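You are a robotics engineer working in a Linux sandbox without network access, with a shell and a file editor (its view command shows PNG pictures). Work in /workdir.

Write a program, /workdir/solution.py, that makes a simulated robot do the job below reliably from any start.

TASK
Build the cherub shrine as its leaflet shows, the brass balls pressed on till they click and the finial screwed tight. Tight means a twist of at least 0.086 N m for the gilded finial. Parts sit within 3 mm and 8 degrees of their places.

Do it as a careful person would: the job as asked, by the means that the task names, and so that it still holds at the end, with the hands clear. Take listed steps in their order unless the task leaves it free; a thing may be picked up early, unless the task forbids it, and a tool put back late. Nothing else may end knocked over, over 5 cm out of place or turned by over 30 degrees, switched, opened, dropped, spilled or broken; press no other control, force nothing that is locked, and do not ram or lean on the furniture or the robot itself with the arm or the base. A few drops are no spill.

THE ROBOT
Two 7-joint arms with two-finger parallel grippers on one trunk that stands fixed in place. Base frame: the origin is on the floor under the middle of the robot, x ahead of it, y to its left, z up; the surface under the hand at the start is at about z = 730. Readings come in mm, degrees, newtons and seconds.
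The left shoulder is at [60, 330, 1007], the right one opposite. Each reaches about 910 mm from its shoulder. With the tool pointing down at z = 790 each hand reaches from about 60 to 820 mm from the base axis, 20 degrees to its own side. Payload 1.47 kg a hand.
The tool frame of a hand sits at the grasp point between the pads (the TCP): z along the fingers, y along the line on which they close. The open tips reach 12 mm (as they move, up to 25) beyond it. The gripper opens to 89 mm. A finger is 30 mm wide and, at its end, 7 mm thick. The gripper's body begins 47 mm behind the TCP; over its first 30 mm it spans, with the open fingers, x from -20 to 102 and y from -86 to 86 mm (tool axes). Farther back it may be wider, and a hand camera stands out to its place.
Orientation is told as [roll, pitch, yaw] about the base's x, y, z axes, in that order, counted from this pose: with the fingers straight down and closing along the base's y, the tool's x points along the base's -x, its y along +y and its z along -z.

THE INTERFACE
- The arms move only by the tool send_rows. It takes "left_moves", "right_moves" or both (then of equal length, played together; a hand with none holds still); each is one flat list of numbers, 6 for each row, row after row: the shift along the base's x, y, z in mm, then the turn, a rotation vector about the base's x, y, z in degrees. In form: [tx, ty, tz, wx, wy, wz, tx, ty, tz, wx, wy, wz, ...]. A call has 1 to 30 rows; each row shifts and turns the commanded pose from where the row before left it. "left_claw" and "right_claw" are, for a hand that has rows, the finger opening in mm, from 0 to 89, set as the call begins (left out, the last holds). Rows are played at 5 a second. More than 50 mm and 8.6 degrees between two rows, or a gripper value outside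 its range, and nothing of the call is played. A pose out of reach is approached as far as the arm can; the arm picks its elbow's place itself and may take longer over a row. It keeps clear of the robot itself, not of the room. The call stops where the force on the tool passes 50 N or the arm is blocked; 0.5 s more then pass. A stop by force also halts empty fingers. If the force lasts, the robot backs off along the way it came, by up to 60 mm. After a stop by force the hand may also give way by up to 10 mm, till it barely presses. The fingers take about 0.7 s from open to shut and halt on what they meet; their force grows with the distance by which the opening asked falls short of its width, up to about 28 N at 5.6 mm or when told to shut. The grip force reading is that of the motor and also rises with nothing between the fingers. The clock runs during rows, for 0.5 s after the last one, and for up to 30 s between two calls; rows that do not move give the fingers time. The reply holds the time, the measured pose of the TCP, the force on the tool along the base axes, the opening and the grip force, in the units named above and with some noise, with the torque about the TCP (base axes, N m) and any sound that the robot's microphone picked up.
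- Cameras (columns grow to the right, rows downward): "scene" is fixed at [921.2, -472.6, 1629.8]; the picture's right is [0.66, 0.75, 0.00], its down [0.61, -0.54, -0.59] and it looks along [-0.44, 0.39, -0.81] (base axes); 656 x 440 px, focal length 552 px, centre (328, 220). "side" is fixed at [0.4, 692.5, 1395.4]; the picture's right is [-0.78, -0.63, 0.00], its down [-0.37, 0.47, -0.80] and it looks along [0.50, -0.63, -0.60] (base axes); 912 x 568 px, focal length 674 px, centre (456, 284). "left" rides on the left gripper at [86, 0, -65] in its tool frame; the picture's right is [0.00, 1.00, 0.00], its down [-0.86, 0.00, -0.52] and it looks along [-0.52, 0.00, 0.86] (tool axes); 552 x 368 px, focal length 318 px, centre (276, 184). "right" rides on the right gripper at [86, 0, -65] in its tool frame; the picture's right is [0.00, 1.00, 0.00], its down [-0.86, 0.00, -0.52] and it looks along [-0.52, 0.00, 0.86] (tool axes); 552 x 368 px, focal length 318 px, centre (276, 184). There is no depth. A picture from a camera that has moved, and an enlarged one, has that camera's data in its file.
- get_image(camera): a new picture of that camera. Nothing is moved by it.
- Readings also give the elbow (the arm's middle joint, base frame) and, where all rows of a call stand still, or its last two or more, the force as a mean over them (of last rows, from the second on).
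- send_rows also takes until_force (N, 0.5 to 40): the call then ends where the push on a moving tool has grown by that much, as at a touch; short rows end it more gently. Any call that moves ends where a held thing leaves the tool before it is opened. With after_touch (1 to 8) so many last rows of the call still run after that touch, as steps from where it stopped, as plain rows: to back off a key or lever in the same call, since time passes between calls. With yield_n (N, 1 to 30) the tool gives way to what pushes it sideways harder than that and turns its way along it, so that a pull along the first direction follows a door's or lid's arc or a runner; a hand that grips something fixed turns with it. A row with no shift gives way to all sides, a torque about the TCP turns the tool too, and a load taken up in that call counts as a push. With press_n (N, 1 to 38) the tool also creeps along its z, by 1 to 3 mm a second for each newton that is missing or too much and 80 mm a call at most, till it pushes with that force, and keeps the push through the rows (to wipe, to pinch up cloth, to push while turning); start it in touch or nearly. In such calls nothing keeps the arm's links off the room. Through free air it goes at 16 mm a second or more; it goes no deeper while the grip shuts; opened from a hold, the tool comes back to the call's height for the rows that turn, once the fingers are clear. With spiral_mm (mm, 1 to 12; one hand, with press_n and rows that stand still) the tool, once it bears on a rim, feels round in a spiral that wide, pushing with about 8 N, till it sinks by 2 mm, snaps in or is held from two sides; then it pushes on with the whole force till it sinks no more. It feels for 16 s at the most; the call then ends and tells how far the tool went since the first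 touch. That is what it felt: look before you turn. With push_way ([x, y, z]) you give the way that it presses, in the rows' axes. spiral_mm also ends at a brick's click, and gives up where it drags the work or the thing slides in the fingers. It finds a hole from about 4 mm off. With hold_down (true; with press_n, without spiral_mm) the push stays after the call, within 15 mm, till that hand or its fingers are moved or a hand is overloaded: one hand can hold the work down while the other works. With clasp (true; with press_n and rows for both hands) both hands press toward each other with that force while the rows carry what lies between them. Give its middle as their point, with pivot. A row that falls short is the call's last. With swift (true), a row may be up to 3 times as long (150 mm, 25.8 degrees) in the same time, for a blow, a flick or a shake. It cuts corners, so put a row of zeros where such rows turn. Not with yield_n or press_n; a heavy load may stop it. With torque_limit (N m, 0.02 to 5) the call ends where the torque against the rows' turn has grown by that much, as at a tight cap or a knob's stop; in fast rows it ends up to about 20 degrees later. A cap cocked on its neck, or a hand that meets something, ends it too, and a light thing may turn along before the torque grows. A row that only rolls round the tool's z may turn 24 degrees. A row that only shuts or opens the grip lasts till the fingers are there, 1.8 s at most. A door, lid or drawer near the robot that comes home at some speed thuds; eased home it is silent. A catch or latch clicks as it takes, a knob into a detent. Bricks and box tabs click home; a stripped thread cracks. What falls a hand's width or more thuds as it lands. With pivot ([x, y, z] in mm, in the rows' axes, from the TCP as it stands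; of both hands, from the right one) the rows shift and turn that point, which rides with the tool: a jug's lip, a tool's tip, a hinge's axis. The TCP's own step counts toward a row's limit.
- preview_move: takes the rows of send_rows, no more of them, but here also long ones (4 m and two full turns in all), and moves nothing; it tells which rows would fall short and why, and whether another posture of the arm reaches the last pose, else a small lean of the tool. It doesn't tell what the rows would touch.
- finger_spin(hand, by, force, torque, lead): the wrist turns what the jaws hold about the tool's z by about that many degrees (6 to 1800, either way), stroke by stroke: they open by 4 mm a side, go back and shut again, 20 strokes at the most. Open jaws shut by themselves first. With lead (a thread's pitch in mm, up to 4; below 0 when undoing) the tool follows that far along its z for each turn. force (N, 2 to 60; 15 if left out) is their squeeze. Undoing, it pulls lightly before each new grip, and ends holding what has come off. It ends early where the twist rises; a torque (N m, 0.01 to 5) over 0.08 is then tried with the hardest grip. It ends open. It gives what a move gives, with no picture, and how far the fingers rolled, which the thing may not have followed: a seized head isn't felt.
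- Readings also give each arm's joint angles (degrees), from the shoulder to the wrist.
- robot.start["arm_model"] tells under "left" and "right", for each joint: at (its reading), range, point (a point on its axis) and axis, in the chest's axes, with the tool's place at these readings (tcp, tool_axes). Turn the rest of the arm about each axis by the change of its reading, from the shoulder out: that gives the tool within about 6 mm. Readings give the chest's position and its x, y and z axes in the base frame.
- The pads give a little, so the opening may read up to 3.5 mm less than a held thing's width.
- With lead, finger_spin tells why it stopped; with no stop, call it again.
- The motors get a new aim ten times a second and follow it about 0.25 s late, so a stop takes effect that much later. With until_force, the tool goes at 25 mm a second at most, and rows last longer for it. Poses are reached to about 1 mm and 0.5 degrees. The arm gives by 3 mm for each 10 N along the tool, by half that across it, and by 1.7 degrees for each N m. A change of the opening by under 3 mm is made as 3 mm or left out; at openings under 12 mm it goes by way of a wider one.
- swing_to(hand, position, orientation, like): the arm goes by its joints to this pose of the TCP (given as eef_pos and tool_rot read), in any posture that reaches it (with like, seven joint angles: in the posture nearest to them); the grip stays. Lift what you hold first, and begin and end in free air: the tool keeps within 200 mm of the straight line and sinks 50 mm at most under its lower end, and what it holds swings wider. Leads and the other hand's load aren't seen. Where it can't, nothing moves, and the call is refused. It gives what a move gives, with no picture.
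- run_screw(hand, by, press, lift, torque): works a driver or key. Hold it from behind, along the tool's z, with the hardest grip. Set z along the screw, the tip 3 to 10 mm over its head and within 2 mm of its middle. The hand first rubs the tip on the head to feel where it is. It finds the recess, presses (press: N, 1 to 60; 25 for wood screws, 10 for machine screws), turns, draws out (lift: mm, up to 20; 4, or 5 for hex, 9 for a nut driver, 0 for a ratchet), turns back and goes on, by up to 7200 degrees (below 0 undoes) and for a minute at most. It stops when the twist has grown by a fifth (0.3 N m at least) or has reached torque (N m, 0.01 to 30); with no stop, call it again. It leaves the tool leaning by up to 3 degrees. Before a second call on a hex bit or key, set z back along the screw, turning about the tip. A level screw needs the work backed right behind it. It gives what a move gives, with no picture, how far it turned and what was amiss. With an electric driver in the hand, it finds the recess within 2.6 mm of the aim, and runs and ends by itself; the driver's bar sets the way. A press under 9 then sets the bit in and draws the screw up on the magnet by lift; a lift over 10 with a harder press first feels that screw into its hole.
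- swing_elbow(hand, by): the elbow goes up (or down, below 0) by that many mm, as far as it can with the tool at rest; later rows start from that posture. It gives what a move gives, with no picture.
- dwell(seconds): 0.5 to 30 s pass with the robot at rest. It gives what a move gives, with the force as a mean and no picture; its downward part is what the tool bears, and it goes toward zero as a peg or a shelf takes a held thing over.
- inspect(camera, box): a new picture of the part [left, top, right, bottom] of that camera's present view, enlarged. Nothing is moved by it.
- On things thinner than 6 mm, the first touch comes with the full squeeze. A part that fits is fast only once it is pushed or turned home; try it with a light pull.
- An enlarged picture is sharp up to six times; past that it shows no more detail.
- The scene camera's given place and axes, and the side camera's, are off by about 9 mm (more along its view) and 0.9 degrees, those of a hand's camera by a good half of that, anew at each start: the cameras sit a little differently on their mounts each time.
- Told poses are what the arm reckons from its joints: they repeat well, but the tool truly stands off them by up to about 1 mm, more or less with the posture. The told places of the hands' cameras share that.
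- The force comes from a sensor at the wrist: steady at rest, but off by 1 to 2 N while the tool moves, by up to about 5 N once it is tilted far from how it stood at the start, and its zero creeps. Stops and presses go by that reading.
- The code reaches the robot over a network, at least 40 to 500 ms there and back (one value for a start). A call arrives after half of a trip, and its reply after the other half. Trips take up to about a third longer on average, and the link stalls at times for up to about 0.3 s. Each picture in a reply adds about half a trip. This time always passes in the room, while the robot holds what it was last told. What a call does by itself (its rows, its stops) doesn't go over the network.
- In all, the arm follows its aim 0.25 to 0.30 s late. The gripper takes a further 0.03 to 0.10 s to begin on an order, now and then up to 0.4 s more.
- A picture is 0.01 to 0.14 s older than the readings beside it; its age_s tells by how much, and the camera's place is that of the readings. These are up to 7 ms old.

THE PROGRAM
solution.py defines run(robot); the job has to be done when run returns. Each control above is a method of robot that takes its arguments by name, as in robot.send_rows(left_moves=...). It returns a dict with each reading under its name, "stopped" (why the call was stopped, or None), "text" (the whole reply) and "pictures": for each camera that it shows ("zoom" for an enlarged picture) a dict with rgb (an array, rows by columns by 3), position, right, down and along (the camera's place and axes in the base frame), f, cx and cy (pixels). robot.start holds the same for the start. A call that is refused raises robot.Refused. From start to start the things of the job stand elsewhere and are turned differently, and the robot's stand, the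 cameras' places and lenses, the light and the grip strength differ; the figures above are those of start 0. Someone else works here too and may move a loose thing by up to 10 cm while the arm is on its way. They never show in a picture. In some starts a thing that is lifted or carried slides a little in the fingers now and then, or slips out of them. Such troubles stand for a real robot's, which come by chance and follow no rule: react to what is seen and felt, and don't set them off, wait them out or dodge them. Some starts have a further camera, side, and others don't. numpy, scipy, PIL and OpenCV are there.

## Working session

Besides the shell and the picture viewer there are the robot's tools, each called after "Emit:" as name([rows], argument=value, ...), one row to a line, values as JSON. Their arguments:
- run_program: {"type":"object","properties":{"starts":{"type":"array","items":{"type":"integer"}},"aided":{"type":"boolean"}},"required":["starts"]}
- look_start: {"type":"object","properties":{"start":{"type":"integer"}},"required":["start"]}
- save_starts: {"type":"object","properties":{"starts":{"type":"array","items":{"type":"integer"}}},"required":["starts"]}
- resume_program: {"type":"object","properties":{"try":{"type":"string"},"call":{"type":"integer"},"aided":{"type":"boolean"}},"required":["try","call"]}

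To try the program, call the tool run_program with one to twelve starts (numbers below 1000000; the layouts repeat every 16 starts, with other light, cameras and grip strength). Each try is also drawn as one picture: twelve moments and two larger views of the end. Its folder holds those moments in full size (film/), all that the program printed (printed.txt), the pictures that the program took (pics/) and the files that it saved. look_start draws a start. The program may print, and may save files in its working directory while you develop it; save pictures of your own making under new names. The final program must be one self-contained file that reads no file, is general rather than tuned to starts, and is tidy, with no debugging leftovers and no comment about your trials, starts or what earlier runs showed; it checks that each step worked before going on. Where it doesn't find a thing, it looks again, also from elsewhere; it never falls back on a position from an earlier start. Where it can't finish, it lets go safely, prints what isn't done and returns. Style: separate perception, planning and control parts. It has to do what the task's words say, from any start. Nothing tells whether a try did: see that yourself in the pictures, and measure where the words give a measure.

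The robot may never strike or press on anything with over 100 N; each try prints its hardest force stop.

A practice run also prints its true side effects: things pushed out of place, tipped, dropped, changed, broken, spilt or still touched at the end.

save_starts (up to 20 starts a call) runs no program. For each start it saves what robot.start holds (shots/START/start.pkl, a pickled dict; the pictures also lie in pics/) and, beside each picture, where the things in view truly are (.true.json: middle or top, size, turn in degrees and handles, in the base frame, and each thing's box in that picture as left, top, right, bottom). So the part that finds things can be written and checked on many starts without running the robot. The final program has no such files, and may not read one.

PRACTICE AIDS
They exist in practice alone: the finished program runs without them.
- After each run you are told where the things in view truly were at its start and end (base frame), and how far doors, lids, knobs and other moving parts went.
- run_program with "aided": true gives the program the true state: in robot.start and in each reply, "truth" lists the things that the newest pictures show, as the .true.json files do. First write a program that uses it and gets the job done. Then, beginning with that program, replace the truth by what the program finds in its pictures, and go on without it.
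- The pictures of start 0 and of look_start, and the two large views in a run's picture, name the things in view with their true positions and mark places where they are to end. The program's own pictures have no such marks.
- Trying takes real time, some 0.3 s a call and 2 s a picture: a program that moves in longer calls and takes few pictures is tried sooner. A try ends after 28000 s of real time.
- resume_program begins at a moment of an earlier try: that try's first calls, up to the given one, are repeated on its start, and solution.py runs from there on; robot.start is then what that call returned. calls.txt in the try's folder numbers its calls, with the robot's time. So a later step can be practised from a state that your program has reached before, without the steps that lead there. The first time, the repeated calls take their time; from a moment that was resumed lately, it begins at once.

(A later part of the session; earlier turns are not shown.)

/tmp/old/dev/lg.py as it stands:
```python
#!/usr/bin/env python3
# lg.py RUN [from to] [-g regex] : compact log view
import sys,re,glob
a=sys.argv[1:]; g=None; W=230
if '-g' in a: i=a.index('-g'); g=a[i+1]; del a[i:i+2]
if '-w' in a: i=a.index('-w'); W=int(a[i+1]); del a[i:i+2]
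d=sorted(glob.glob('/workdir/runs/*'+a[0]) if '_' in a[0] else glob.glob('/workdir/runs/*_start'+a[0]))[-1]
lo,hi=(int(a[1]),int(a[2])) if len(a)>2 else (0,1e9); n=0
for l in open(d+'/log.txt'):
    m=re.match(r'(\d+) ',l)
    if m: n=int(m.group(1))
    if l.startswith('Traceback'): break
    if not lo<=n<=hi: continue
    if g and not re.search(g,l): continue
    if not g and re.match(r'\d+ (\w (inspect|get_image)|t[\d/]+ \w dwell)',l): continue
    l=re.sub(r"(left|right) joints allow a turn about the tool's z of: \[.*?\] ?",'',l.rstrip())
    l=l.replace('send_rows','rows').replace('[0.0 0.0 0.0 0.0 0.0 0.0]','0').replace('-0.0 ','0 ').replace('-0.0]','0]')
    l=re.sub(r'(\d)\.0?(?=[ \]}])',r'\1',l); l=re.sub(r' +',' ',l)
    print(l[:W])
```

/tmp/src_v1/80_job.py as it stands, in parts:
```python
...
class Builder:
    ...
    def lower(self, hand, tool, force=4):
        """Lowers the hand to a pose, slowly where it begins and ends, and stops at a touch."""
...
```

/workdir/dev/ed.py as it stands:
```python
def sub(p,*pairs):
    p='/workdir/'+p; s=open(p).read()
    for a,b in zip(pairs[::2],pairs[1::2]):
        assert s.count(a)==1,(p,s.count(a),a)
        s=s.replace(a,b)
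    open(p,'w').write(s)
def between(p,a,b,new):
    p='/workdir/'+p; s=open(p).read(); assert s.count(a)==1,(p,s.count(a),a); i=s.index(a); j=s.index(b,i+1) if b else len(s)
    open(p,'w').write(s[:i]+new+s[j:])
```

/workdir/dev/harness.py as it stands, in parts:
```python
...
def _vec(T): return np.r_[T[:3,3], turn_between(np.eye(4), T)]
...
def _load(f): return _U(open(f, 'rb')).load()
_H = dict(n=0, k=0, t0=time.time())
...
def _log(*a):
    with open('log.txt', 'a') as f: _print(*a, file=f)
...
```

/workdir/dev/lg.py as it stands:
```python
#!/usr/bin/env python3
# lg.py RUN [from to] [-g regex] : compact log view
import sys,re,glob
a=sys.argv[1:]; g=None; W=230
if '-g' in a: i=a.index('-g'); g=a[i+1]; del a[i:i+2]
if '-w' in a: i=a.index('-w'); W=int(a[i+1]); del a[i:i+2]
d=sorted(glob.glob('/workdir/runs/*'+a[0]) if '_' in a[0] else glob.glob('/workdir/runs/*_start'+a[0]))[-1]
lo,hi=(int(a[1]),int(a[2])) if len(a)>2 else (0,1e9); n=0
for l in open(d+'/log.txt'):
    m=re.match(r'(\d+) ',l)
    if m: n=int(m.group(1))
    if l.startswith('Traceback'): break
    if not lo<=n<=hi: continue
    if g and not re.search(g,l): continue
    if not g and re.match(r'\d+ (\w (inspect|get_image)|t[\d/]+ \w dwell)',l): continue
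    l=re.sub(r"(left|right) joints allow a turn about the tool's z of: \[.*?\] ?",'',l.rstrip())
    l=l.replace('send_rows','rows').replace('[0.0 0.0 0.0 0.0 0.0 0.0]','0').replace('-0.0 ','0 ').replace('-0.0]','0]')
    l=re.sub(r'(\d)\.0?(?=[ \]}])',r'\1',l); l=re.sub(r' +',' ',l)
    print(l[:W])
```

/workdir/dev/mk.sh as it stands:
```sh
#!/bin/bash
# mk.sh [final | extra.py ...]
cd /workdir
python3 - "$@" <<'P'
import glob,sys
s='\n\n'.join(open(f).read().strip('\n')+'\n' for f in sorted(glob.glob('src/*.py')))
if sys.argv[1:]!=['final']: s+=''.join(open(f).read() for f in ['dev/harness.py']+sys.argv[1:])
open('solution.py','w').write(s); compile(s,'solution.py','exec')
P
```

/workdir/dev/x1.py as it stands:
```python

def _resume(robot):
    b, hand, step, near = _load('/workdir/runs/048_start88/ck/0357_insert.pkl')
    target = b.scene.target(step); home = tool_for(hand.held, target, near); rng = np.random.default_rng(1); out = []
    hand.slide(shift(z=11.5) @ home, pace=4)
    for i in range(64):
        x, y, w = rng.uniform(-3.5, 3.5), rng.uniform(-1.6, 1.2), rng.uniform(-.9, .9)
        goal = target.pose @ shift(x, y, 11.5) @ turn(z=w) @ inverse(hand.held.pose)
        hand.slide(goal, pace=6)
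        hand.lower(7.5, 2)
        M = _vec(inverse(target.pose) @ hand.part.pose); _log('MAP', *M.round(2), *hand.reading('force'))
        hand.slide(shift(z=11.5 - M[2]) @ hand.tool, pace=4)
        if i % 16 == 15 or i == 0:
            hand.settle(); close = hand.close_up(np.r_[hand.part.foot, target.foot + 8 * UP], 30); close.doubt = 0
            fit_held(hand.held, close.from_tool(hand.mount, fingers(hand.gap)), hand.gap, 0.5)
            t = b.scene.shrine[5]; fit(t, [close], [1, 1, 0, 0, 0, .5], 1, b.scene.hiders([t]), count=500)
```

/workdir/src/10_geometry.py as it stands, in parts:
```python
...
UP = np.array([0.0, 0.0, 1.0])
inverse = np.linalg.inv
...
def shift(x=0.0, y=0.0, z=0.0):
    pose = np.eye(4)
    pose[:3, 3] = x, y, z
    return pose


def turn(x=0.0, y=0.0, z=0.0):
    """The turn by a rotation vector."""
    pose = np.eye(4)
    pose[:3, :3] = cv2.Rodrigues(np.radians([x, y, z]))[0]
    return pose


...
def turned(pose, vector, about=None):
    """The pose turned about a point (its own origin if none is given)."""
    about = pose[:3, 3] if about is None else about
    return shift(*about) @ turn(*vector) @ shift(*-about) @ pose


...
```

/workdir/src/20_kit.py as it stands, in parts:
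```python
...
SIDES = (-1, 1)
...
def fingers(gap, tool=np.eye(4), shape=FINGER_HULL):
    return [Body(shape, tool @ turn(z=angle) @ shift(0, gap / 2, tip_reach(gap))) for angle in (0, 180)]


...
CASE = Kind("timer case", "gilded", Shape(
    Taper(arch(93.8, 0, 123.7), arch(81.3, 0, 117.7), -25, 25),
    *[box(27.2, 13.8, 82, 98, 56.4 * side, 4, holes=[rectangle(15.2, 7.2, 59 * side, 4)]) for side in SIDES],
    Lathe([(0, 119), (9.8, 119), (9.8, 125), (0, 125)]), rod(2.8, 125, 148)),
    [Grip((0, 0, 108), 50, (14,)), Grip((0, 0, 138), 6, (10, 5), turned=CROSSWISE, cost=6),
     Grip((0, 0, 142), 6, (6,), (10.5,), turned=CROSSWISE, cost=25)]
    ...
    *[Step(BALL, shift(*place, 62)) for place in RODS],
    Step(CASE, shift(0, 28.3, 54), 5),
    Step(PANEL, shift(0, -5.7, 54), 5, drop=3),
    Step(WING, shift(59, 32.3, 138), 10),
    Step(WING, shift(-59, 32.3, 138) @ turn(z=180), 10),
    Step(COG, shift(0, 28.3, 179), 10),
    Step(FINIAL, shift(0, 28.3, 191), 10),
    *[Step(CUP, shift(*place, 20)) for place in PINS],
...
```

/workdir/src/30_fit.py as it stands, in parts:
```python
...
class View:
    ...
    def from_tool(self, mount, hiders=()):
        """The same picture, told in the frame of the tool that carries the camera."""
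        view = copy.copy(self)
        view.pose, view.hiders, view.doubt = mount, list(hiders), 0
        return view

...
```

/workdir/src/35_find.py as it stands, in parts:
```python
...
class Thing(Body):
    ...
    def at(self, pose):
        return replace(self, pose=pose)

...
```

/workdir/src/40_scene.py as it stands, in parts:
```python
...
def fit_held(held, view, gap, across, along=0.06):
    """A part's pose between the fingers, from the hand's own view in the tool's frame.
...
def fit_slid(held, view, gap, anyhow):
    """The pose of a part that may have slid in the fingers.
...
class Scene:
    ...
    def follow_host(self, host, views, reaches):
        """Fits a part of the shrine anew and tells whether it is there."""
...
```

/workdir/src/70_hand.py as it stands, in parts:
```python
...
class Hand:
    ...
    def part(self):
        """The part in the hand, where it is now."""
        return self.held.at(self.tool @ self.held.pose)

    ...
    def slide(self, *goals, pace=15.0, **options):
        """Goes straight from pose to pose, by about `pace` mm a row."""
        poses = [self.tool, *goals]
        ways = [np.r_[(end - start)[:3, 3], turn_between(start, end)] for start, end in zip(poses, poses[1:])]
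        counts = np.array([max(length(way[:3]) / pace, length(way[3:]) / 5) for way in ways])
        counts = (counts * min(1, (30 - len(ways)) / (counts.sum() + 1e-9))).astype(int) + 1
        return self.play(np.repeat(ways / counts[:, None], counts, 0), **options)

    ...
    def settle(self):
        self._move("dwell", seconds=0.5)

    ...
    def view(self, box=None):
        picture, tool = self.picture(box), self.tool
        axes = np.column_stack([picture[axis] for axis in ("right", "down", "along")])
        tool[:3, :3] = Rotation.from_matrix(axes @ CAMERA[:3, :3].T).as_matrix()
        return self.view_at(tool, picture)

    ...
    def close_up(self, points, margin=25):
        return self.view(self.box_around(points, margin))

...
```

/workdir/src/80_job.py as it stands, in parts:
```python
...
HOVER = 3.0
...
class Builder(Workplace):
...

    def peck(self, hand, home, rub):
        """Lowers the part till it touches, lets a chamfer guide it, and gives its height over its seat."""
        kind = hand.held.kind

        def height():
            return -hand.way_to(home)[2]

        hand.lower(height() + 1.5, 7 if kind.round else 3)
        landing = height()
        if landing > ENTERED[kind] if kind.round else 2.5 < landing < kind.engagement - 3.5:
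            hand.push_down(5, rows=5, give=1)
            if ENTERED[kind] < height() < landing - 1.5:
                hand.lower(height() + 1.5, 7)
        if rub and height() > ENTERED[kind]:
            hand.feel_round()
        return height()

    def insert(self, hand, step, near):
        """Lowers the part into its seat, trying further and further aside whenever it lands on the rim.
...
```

```bash
cd /workdir/dev; grep MAP ../runs/051_start88/log.txt | awk '{printf "%d:(%.1f,%.1f) w%.1f h%.1f%s  ", NR,$2,$3,$7,$4, ($4<6.5?" IN":""); if(NR%5==0) print ""}'
```

```text
1:(-0.0,1.2) w-0.7 h8.9  2:(3.1,-1.8) w-0.1 h8.7  3:(2.8,-0.2) w0.2 h8.4  4:(-3.5,1.3) w-0.2 h9.0  5:(-1.6,1.1) w-0.1 h8.6  
6:(1.1,-0.5) w-0.1 h7.9  7:(-1.4,-0.8) w0.3 h4.5 IN  8:(-1.8,0.2) w0.8 h9.0  9:(3.2,0.5) w0.3 h8.9  10:(-1.9,-0.7) w0.8 h8.2  
11:(1.4,-0.7) w0.2 h8.1  12:(1.7,0.3) w0.8 h8.9  13:(-2.5,1.0) w-0.2 h9.0  14:(-3.9,0.1) w0.8 h8.7  15:(1.3,-0.5) w0.8 h8.3  
16:(1.2,0.0) w0.7 h9.0  17:(-3.3,0.9) w0.1 h8.9  18:(2.3,-1.0) w0.1 h8.1  19:(-2.4,-0.0) w0.7 h8.7  20:(2.7,0.1) w0.1 h9.1  
21:(-2.7,-1.7) w0.2 h8.6  22:(2.1,0.4) w-0.2 h8.9  23:(-2.2,0.4) w0.2 h8.9  24:(3.8,-0.8) w0.2 h9.0  25:(3.6,-0.8) w0.2 h9.1  
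26:(-4.6,0.7) w0.2 h8.9  27:(2.5,0.5) w0.7 h9.2  28:(-0.8,0.8) w-0.6 h9.1  29:(1.8,-1.5) w0.5 h8.9  30:(-2.6,-0.0) w-0.2 h8.7  
31:(1.2,-1.3) w-0.3 h8.7  32:(-3.3,-1.7) w-0.3 h8.7  33:(-3.2,-0.0) w-0.2 h8.7  34:(1.4,0.4) w-0.2 h8.6  35:(3.2,-0.3) w0.8 h8.9  
36:(-1.6,-0.2) w-0.2 h8.5  37:(4.4,-1.3) w-0.8 h9.3  38:(-3.5,-0.6) w0.3 h9.1  39:(1.6,-1.5) w-0.1 h9.1  40:(-0.1,0.0) w-0.1 h8.9  
41:(-0.1,1.3) w0.3 h8.6  42:(-1.6,0.1) w-0.1 h9.1  43:(-2.1,-1.0) w-0.1 h8.9  44:(-0.7,-0.4) w-0.1 h9.3  45:(2.4,0.7) w0.5 h9.4  
46:(2.6,-0.3) w0.8 h9.1  47:(1.1,1.1) w-0.7 h9.0  48:(-0.2,-1.7) w-0.6 h9.0  49:(0.1,0.7) w-0.7 h8.9  50:(1.4,-0.7) w-0.7 h8.9  
51:(4.2,0.5) w-0.1 h9.8  52:(2.6,-2.2) w0.3 h9.2  53:(-3.2,-0.0) w-0.1 h8.9  54:(3.0,0.4) w0.3 h9.3  55:(1.2,0.7) w0.3 h9.3  
56:(-0.9,-1.0) w0.8 h8.9  57:(-2.3,1.7) w0.3 h8.8  58:(-1.6,0.5) w-0.1 h9.0  59:(0.1,0.0) w-0.7 h9.2  60:(-0.5,0.7) w-0.6 h8.7  
61:(2.0,-0.2) w-0.7 h9.1  62:(3.2,-0.8) w-0.1 h9.3  63:(4.3,-0.4) w0.5 h9.9  64:(0.1,1.4) w0.3 h8.8  
```

```bash
cd /workdir; cat > /tmp/e.py <<'E'
import sys; sys.path.insert(0,'/workdir/dev')
from ed import *
sub('src/20_kit.py','shift(0, 28.3, 54)','shift(0, 27.7, 54)','shift(59, 32.3, 138)','shift(59, 31.7, 138)','shift(-59, 32.3, 138)','shift(-59, 31.7, 138)','shift(0, 28.3, 179)','shift(0, 27.7, 179)','shift(0, 28.3, 191)','shift(0, 27.7, 191)')
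sub('src/80_job.py','''    def peck(self, hand, home, rub):
''','''    def dip_corner(self, hand, home, side):
        """Dips a front corner of the case into its recess, draws it against both walls and rights the case there."""
        seat = home @ hand.held.pose
        outward, tilt, corner = (seat[:3, :3] @ vector for vector in ((side, -0.5, 0), (4, 2.5 * side, 0), (48 * side, -25, 0)))
        corner += seat[:3, 3]

        def pose(out, height, lean):
            return shift(*out * outward + height * UP) @ turned(home, lean * tilt, corner)

        hand.slide(pose(-3, CASE.engagement + HOVER, 1), pace=5)
        hand.lower(HOVER + 6, 2)
        height = (hand.tool - pose(0, 0, 1))[2, 3] + 0.5
        hand.slide(pose(3, height, 1), *[pose(3, height, lean) for lean in (0.7, 0.35, 0)], pose(2, height, 0),
                   pace=1.5, until_force=9)

    def peck(self, hand, home, rub):
''')
E
python3 /tmp/e.py; cat > dev/x6.py <<'P'

def _resume(robot):
    b, hand, step, near = _load('/workdir/runs/RUN/ck/CKN_insert.pkl'); scene = b.scene
    rng = np.random.default_rng(2); _H['quiet'] = 0
    for i in range(14):
        target = scene.target(step)
        err = np.array([rng.uniform(-2, 2), rng.uniform(-1, 1), rng.uniform(-.7, .7)]) * (i > 1)
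        home = target.pose @ shift(*err[:2]) @ turn(z=err[2]) @ inverse(hand.held.pose)
        b.dip_corner(hand, home, SIDES[i % 2])
        h = b.peck(hand, home, False)
        _log('MAP', i, err.round(1), 'h %.1f' % h, _vec(inverse(target.pose) @ hand.part.pose).round(1))
        hand.slide(shift(z=17 - h) @ hand.tool, pace=4)
        hand.settle(); close = hand.close_up(np.r_[hand.part.foot, target.foot + 8 * UP], 30); close.doubt = 0
        v = close.from_tool(hand.mount, fingers(hand.gap))
        hand.held = hand.held.at(fit_slid(hand.held, v, hand.gap, 0).pose); hand.held = hand.held.at(fit_held(hand.held, v, hand.gap, 0.3).pose)
        full = hand.view(); scene.follow_host(0, [full], (1, 3)); scene.follow_host(5, [full, close], (1, 3)); scene.follow_host(5, [full, close], (.6,))
        _log('MAP   held', _vec(hand.held.pose).round(1), 'deck', _vec(scene.shrine[5].pose).round(1))
P
sed -e 's/RUN/048_start88/; s/CKN/0357/' dev/x6.py > dev/x1.py; dev/mk.sh dev/x1.py
```

```text
(no output)
```

Emit:
resume_program(try="048_start88", call=357)

```text
start 88: the program ran to its end; ended at 795 s after 112 calls; force stops 0; side effects: shrine case is still touched; picture: runs/052_start88/film.png
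truly, at the start (base frame, mm): black plinth middle [472.0, 100.0, 777.0], turned -89.0 degrees; turned leg middle [313.0, 464.0, 757.0], turned 88.0 degrees; turned leg middle [368.0, 147.0, 757.0], turned -175.0 degrees; turned leg middle [274.0, 177.0, 757.0], turned 131.0 degrees; turned leg middle [281.0, 108.0, 757.0], turned 108.0 degrees; black deck middle [424.0, 324.0, 757.0], turned -89.0 degrees; gilded timer case middle [556.0, 434.0, 816.0], turned 31.0 degrees; cherub panel middle [567.0, -199.0, 807.0], turned -89.0 degrees; resin wing middle [559.0, -71.0, 775.0], turned -89.0 degrees; candle cup middle [337.0, -301.0, 741.0], turned 178.0 degrees; little candle middle [302.0, -35.0, 766.0], turned 171.0 degrees; resin wing middle [489.0, -72.0, 775.0], turned -89.0 degrees; candle cup middle [357.0, -92.0, 753.0], turned -6.0 degrees; little candle middle [334.0, -198.0, 766.0], turned 20.0 degrees; halo cog middle [508.0, 236.0, 748.0], turned -166.0 degrees; oval medallion middle [490.0, -190.0, 764.0], turned -89.0 degrees
truly, at the end (base frame, mm): black plinth middle [462.0, 97.0, 777.0], turned -91.0 degrees; turned leg middle [451.0, 27.0, 777.0], turned 2.0 degrees; turned leg middle [453.0, 167.0, 777.0], turned 154.0 degrees; turned leg middle [513.0, 167.0, 777.0], turned 115.0 degrees; turned leg middle [511.0, 26.0, 777.0], turned 93.0 degrees; black deck middle [481.0, 97.0, 807.0], turned -91.0 degrees; gilded timer case middle [488.0, 96.0, 886.0], turned -91.0 degrees; cherub panel middle [567.0, -199.0, 807.0], turned -89.0 degrees; resin wing middle [559.0, -71.0, 775.0], turned -89.0 degrees; candle cup middle [337.0, -301.0, 741.0], turned 178.0 degrees; little candle middle [301.0, -35.0, 766.0], turned 171.0 degrees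; resin wing middle [489.0, -72.0, 775.0], turned -89.0 degrees; candle cup middle [357.0, -92.0, 753.0], turned -6.0 degrees; little candle middle [334.0, -198.0, 766.0], turned 20.0 degrees; halo cog middle [508.0, 236.0, 748.0], turned -166.0 degrees; oval medallion middle [490.0, -190.0, 764.0], turned -89.0 degrees
calls 112 robot s 794.3 real 958 cpu 10
```

```bash
cd /workdir/dev; grep MAP ../runs/052_start88/log.txt; python3 lg.py 052_start88 0 22 -g 'rows' -w 200
```

```text
MAP 0 [-0. -0.  0.] h 0.2 [-1.4 -0.   0.2  0.4  0.   0.2]
MAP   held [  -0.6    0.1  117.1 -179.9    0.3   -0.3] deck [490.8  99.6 792.1   0.    0.  -89.1]
MAP 1 [-0.  0.  0.] h 0.2 [ 2.  -1.1  0.2  0.3  0.1  0. ]
MAP   held [  -0.6    0.3  117.2 -180.     0.2   -0.4] deck [489.8  98.2 792.1  -0.    0.  -88.8]
MAP 2 [-1.2 -0.9 -0.3] h -0.3 [-3.1 -1.4 -0.3  0.  -0.1 -0.3]
MAP   held [  -0.6    0.3  117.2 -180.     0.3   -0.3] deck [488.7 100.  792.1  -0.    0.  -89. ]
MAP 3 [ 0.6  0.1 -0.5] h -0.4 [ 2.3 -0.9 -0.4 -0.1 -0.1 -0.4]
MAP   held [ -0.6   0.4 117.2 180.   -0.3   0.4] deck [487.5  98.1 792.1  -0.    0.  -89. ]
MAP 4 [-0.3  0.3 -0.1] h -0.2 [-1.8  0.1 -0.2  0.4 -0.1  0. ]
MAP   held [ -0.7   0.5 117.2 179.9  -0.4   0.5] deck [487.4  99.8 792.1  -0.    0.  -89.2]
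MAP 5 [0.5 0.9 0.3] h -0.2 [ 2.   0.1 -0.2 -0.1  0.1 -0.1]
MAP   held [ -0.6   0.5 117.2 179.9  -0.3   0.4] deck [487.1  97.7 792.1  -0.    0.  -89.1]
MAP 6 [-0.4 -0.6 -0.2] h -0.2 [-1.8 -1.3 -0.2  0.2 -0.1  0.1]
MAP   held [ -1.3   0.8 117.1 179.7  -0.4   0.9] deck [485.8  99.7 792.1  -0.    0.  -88.9]
MAP 7 [0.  0.8 0.4] h -0.1 [ 1.  -0.4 -0.1 -0.1  0.3 -0. ]
MAP   held [ -0.6   0.6 117.1 179.9  -0.3   0.3] deck [485.7  98.2 792.1  -0.    0.  -88.8]
MAP 8 [-0.7  0.8 -0. ] h -0.3 [-2.4  0.  -0.3 -0.  -0.1  0.1]
MAP   held [ -0.6   0.6 117.1 179.9  -0.4   0.4] deck [486.   99.5 792.1  -0.   -0.  -89. ]
MAP 9 [ 0.8 -0.8 -0.6] h 0.1 [ 2.1 -2.2  0.1 -0.1  0.5 -0.7]
MAP   held [ -0.6   0.8 117.2 179.8  -0.4   0.3] deck [483.   96.7 792.1  -0.   -0.  -90.1]
MAP 10 [-1.2  0.8  0.3] h -0.2 [-2.2 -0.4 -0.2 -0.1 -0.2  0.2]
MAP   held [ -0.6   0.8 117.2 179.8  -0.3   0.3] deck [482.3  97.7 792.1  -0.   -0.  -90.5]
MAP 11 [ 1.4  0.3 -0.1] h -0.1 [ 2.2 -0.9 -0.1 -0.2  0.1 -0.3]
MAP   held [ -0.6   0.8 117.2 179.8  -0.4   0.4] deck [481.2  95.8 792.1  -0.   -0.  -90.4]
MAP 12 [0.1 0.2 0.5] h -0.1 [-1.7 -0.5 -0.1 -0.   0.   0.2]
MAP   held [ -0.6   0.9 117.2 179.7  -0.4   0.3] deck [480.7  97.3 792.1  -0.   -0.  -90.2]
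MAP 13 [-0.2  0.8  0.2] h -0.2 [ 1.6 -0.4 -0.2 -0.2  0.  -0.2]
MAP   held [ -0.6   1.  117.2 179.7  -0.4   0.4] deck [480.6  96.2 792.1  -0.   -0.  -90.4]
1 t594/3 l rows {moves: 2x[-7 1.2 -2.5 -2.5 -4.2 -0.2]} -> [492.2 100.7 928.1] [-3.8 3.3 90.2] F[0 0.4 -0.8] g49.6
2 t597/10 l rows {until_force: 2 moves: 10x[0 0 -9 0 0 0]} -> [492.5 100.7 922] [-3.8 3.2 90.2] F[-0.2 0.5 0.6] g49.6 T[-0.04 -0.05 -0.02] stopped in row 9 (left hand): TOUCH
3 t600/35 l rows {until_force: 9 moves: 15x[5.9 0 -3 2.6 3.9 0.2]} -> [498.7 100.4 919.4] [-0.3 0.6 90.7] F[0.1 0.2 -0.8] g49.6
4 t603/46 l rows {until_force: 3 moves: 8x[0 0 -7.6 0 0 0]} -> [498.6 100.1 913.5] [-0.3 0.5 90.7] F[-0.4 0.2 0.7] g49.6 T[0.02 0.01 -0.01] stopped in row 8 (left hand): TOUCH
5 t605/51 l rows {moves: 5x[0 0 16.8 0 0 0]} -> [498.3 100.2 931.1] [0 0.4 90.7] F[0.1 0.6 -1.2] g49.6
9 t609/58 l rows {moves: 2x[-6.3 -3 -2.9 2.7 -3.8 0.1]} -> [492.3 97.5 927.5] [-4 -1.9 90.8] F[0 0.3 -0.8] g49.6
10 t611/65 l rows {until_force: 2 moves: 10x[0 0 -9 0 0 0]} -> [492.9 97.5 921.6] [-3.9 -2 90.8] F[-0.3 0.2 0.5] g49.6 T[-0.02 0.02 -0.01] stopped in row 9 (left hand): TOUCH
11 t615/88 l rows {until_force: 9 moves: 15x[4.9 0 -3 -2.3 4 0]} -> [496.6 96.8 918.9] [-0.3 -0.2 90.8] F[0.8 1.7 -0.1] g49.6
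12 t618/106 l rows {until_force: 3 moves: 8x[0 0 -7.1 0 0 0]} -> [497.1 97.3 913.5] [-0.2 0.1 90.8] F[0.2 1.2 1] g49.6 T[-0.12 0.02 -0.01] stopped in row 8 (left hand): TOUCH
13 t619/115 l rows {moves: 5x[0 0 16.8 0 0 0]} -> [496.9 97.4 930.6] [-0.2 0 90.8] F[-0.2 0.7 -0.7] g49.6
17 t623/122 l rows {moves: 2x[-7 4.1 -2.6 -2.7 -3.8 -0.1]} -> [489.3 102.2 927.6] [-3.7 2.6 90.6] F[0 0.4 -0.9] g49.6
18 t626/131 l rows {until_force: 2 moves: 10x[0 0 -9 0 0 0]} -> [490.1 101.2 920.7] [-3.7 2.7 90.6] F[0 0.8 0.6] g49.6 T[-0.12 0.02 -0.03] stopped in row 10 (left hand): TOUCH
19 t630/160 l rows {until_force: 9 moves: 15x[5.7 0.2 -3 2.4 3.7 0]} -> [496.1 101.8 918] [-0.3 0.4 90.8] F[1.5 -0.1 0.1] g49.6
20 t632/177 l rows {until_force: 3 moves: 7x[0 0 -6.2 0 0 0]} -> [496.3 101.4 913] [0 0.3 90.7] F[0.7 0.1 0.9] g49.6 T[-0.08 -0.06 0.06] stopped in row 7 (left hand): TOUCH
21 t634/187 l rows {moves: 5x[0 0 17.3 0 0 0]} -> [495.8 101.5 931] [0.1 0.3 90.6] F[0.1 0.6 -0.6] g49.6
```

```bash
cd /workdir; wc -l src/*.py; cat dev/mk.sh
```

```text
    15 src/00_head.py
   289 src/10_geometry.py
   242 src/20_kit.py
   176 src/30_fit.py
   270 src/35_find.py
   183 src/37_tumble.py
   240 src/40_scene.py
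   149 src/50_arm.py
   366 src/55_grasp.py
   103 src/58_route.py
   224 src/70_hand.py
   195 src/75_look.py
   424 src/80_job.py
  2876 total
#!/bin/bash
# mk.sh [final | extra.py ...]
cd /workdir
python3 - "$@" <<'P'
import glob,sys
s='\n\n'.join(open(f).read().strip('\n')+'\n' for f in sorted(glob.glob('src/*.py')))
if sys.argv[1:]!=['final']: s+=''.join(open(f).read() for f in ['dev/harness.py']+sys.argv[1:])
open('solution.py','w').write(s); compile(s,'solution.py','exec')
P
```

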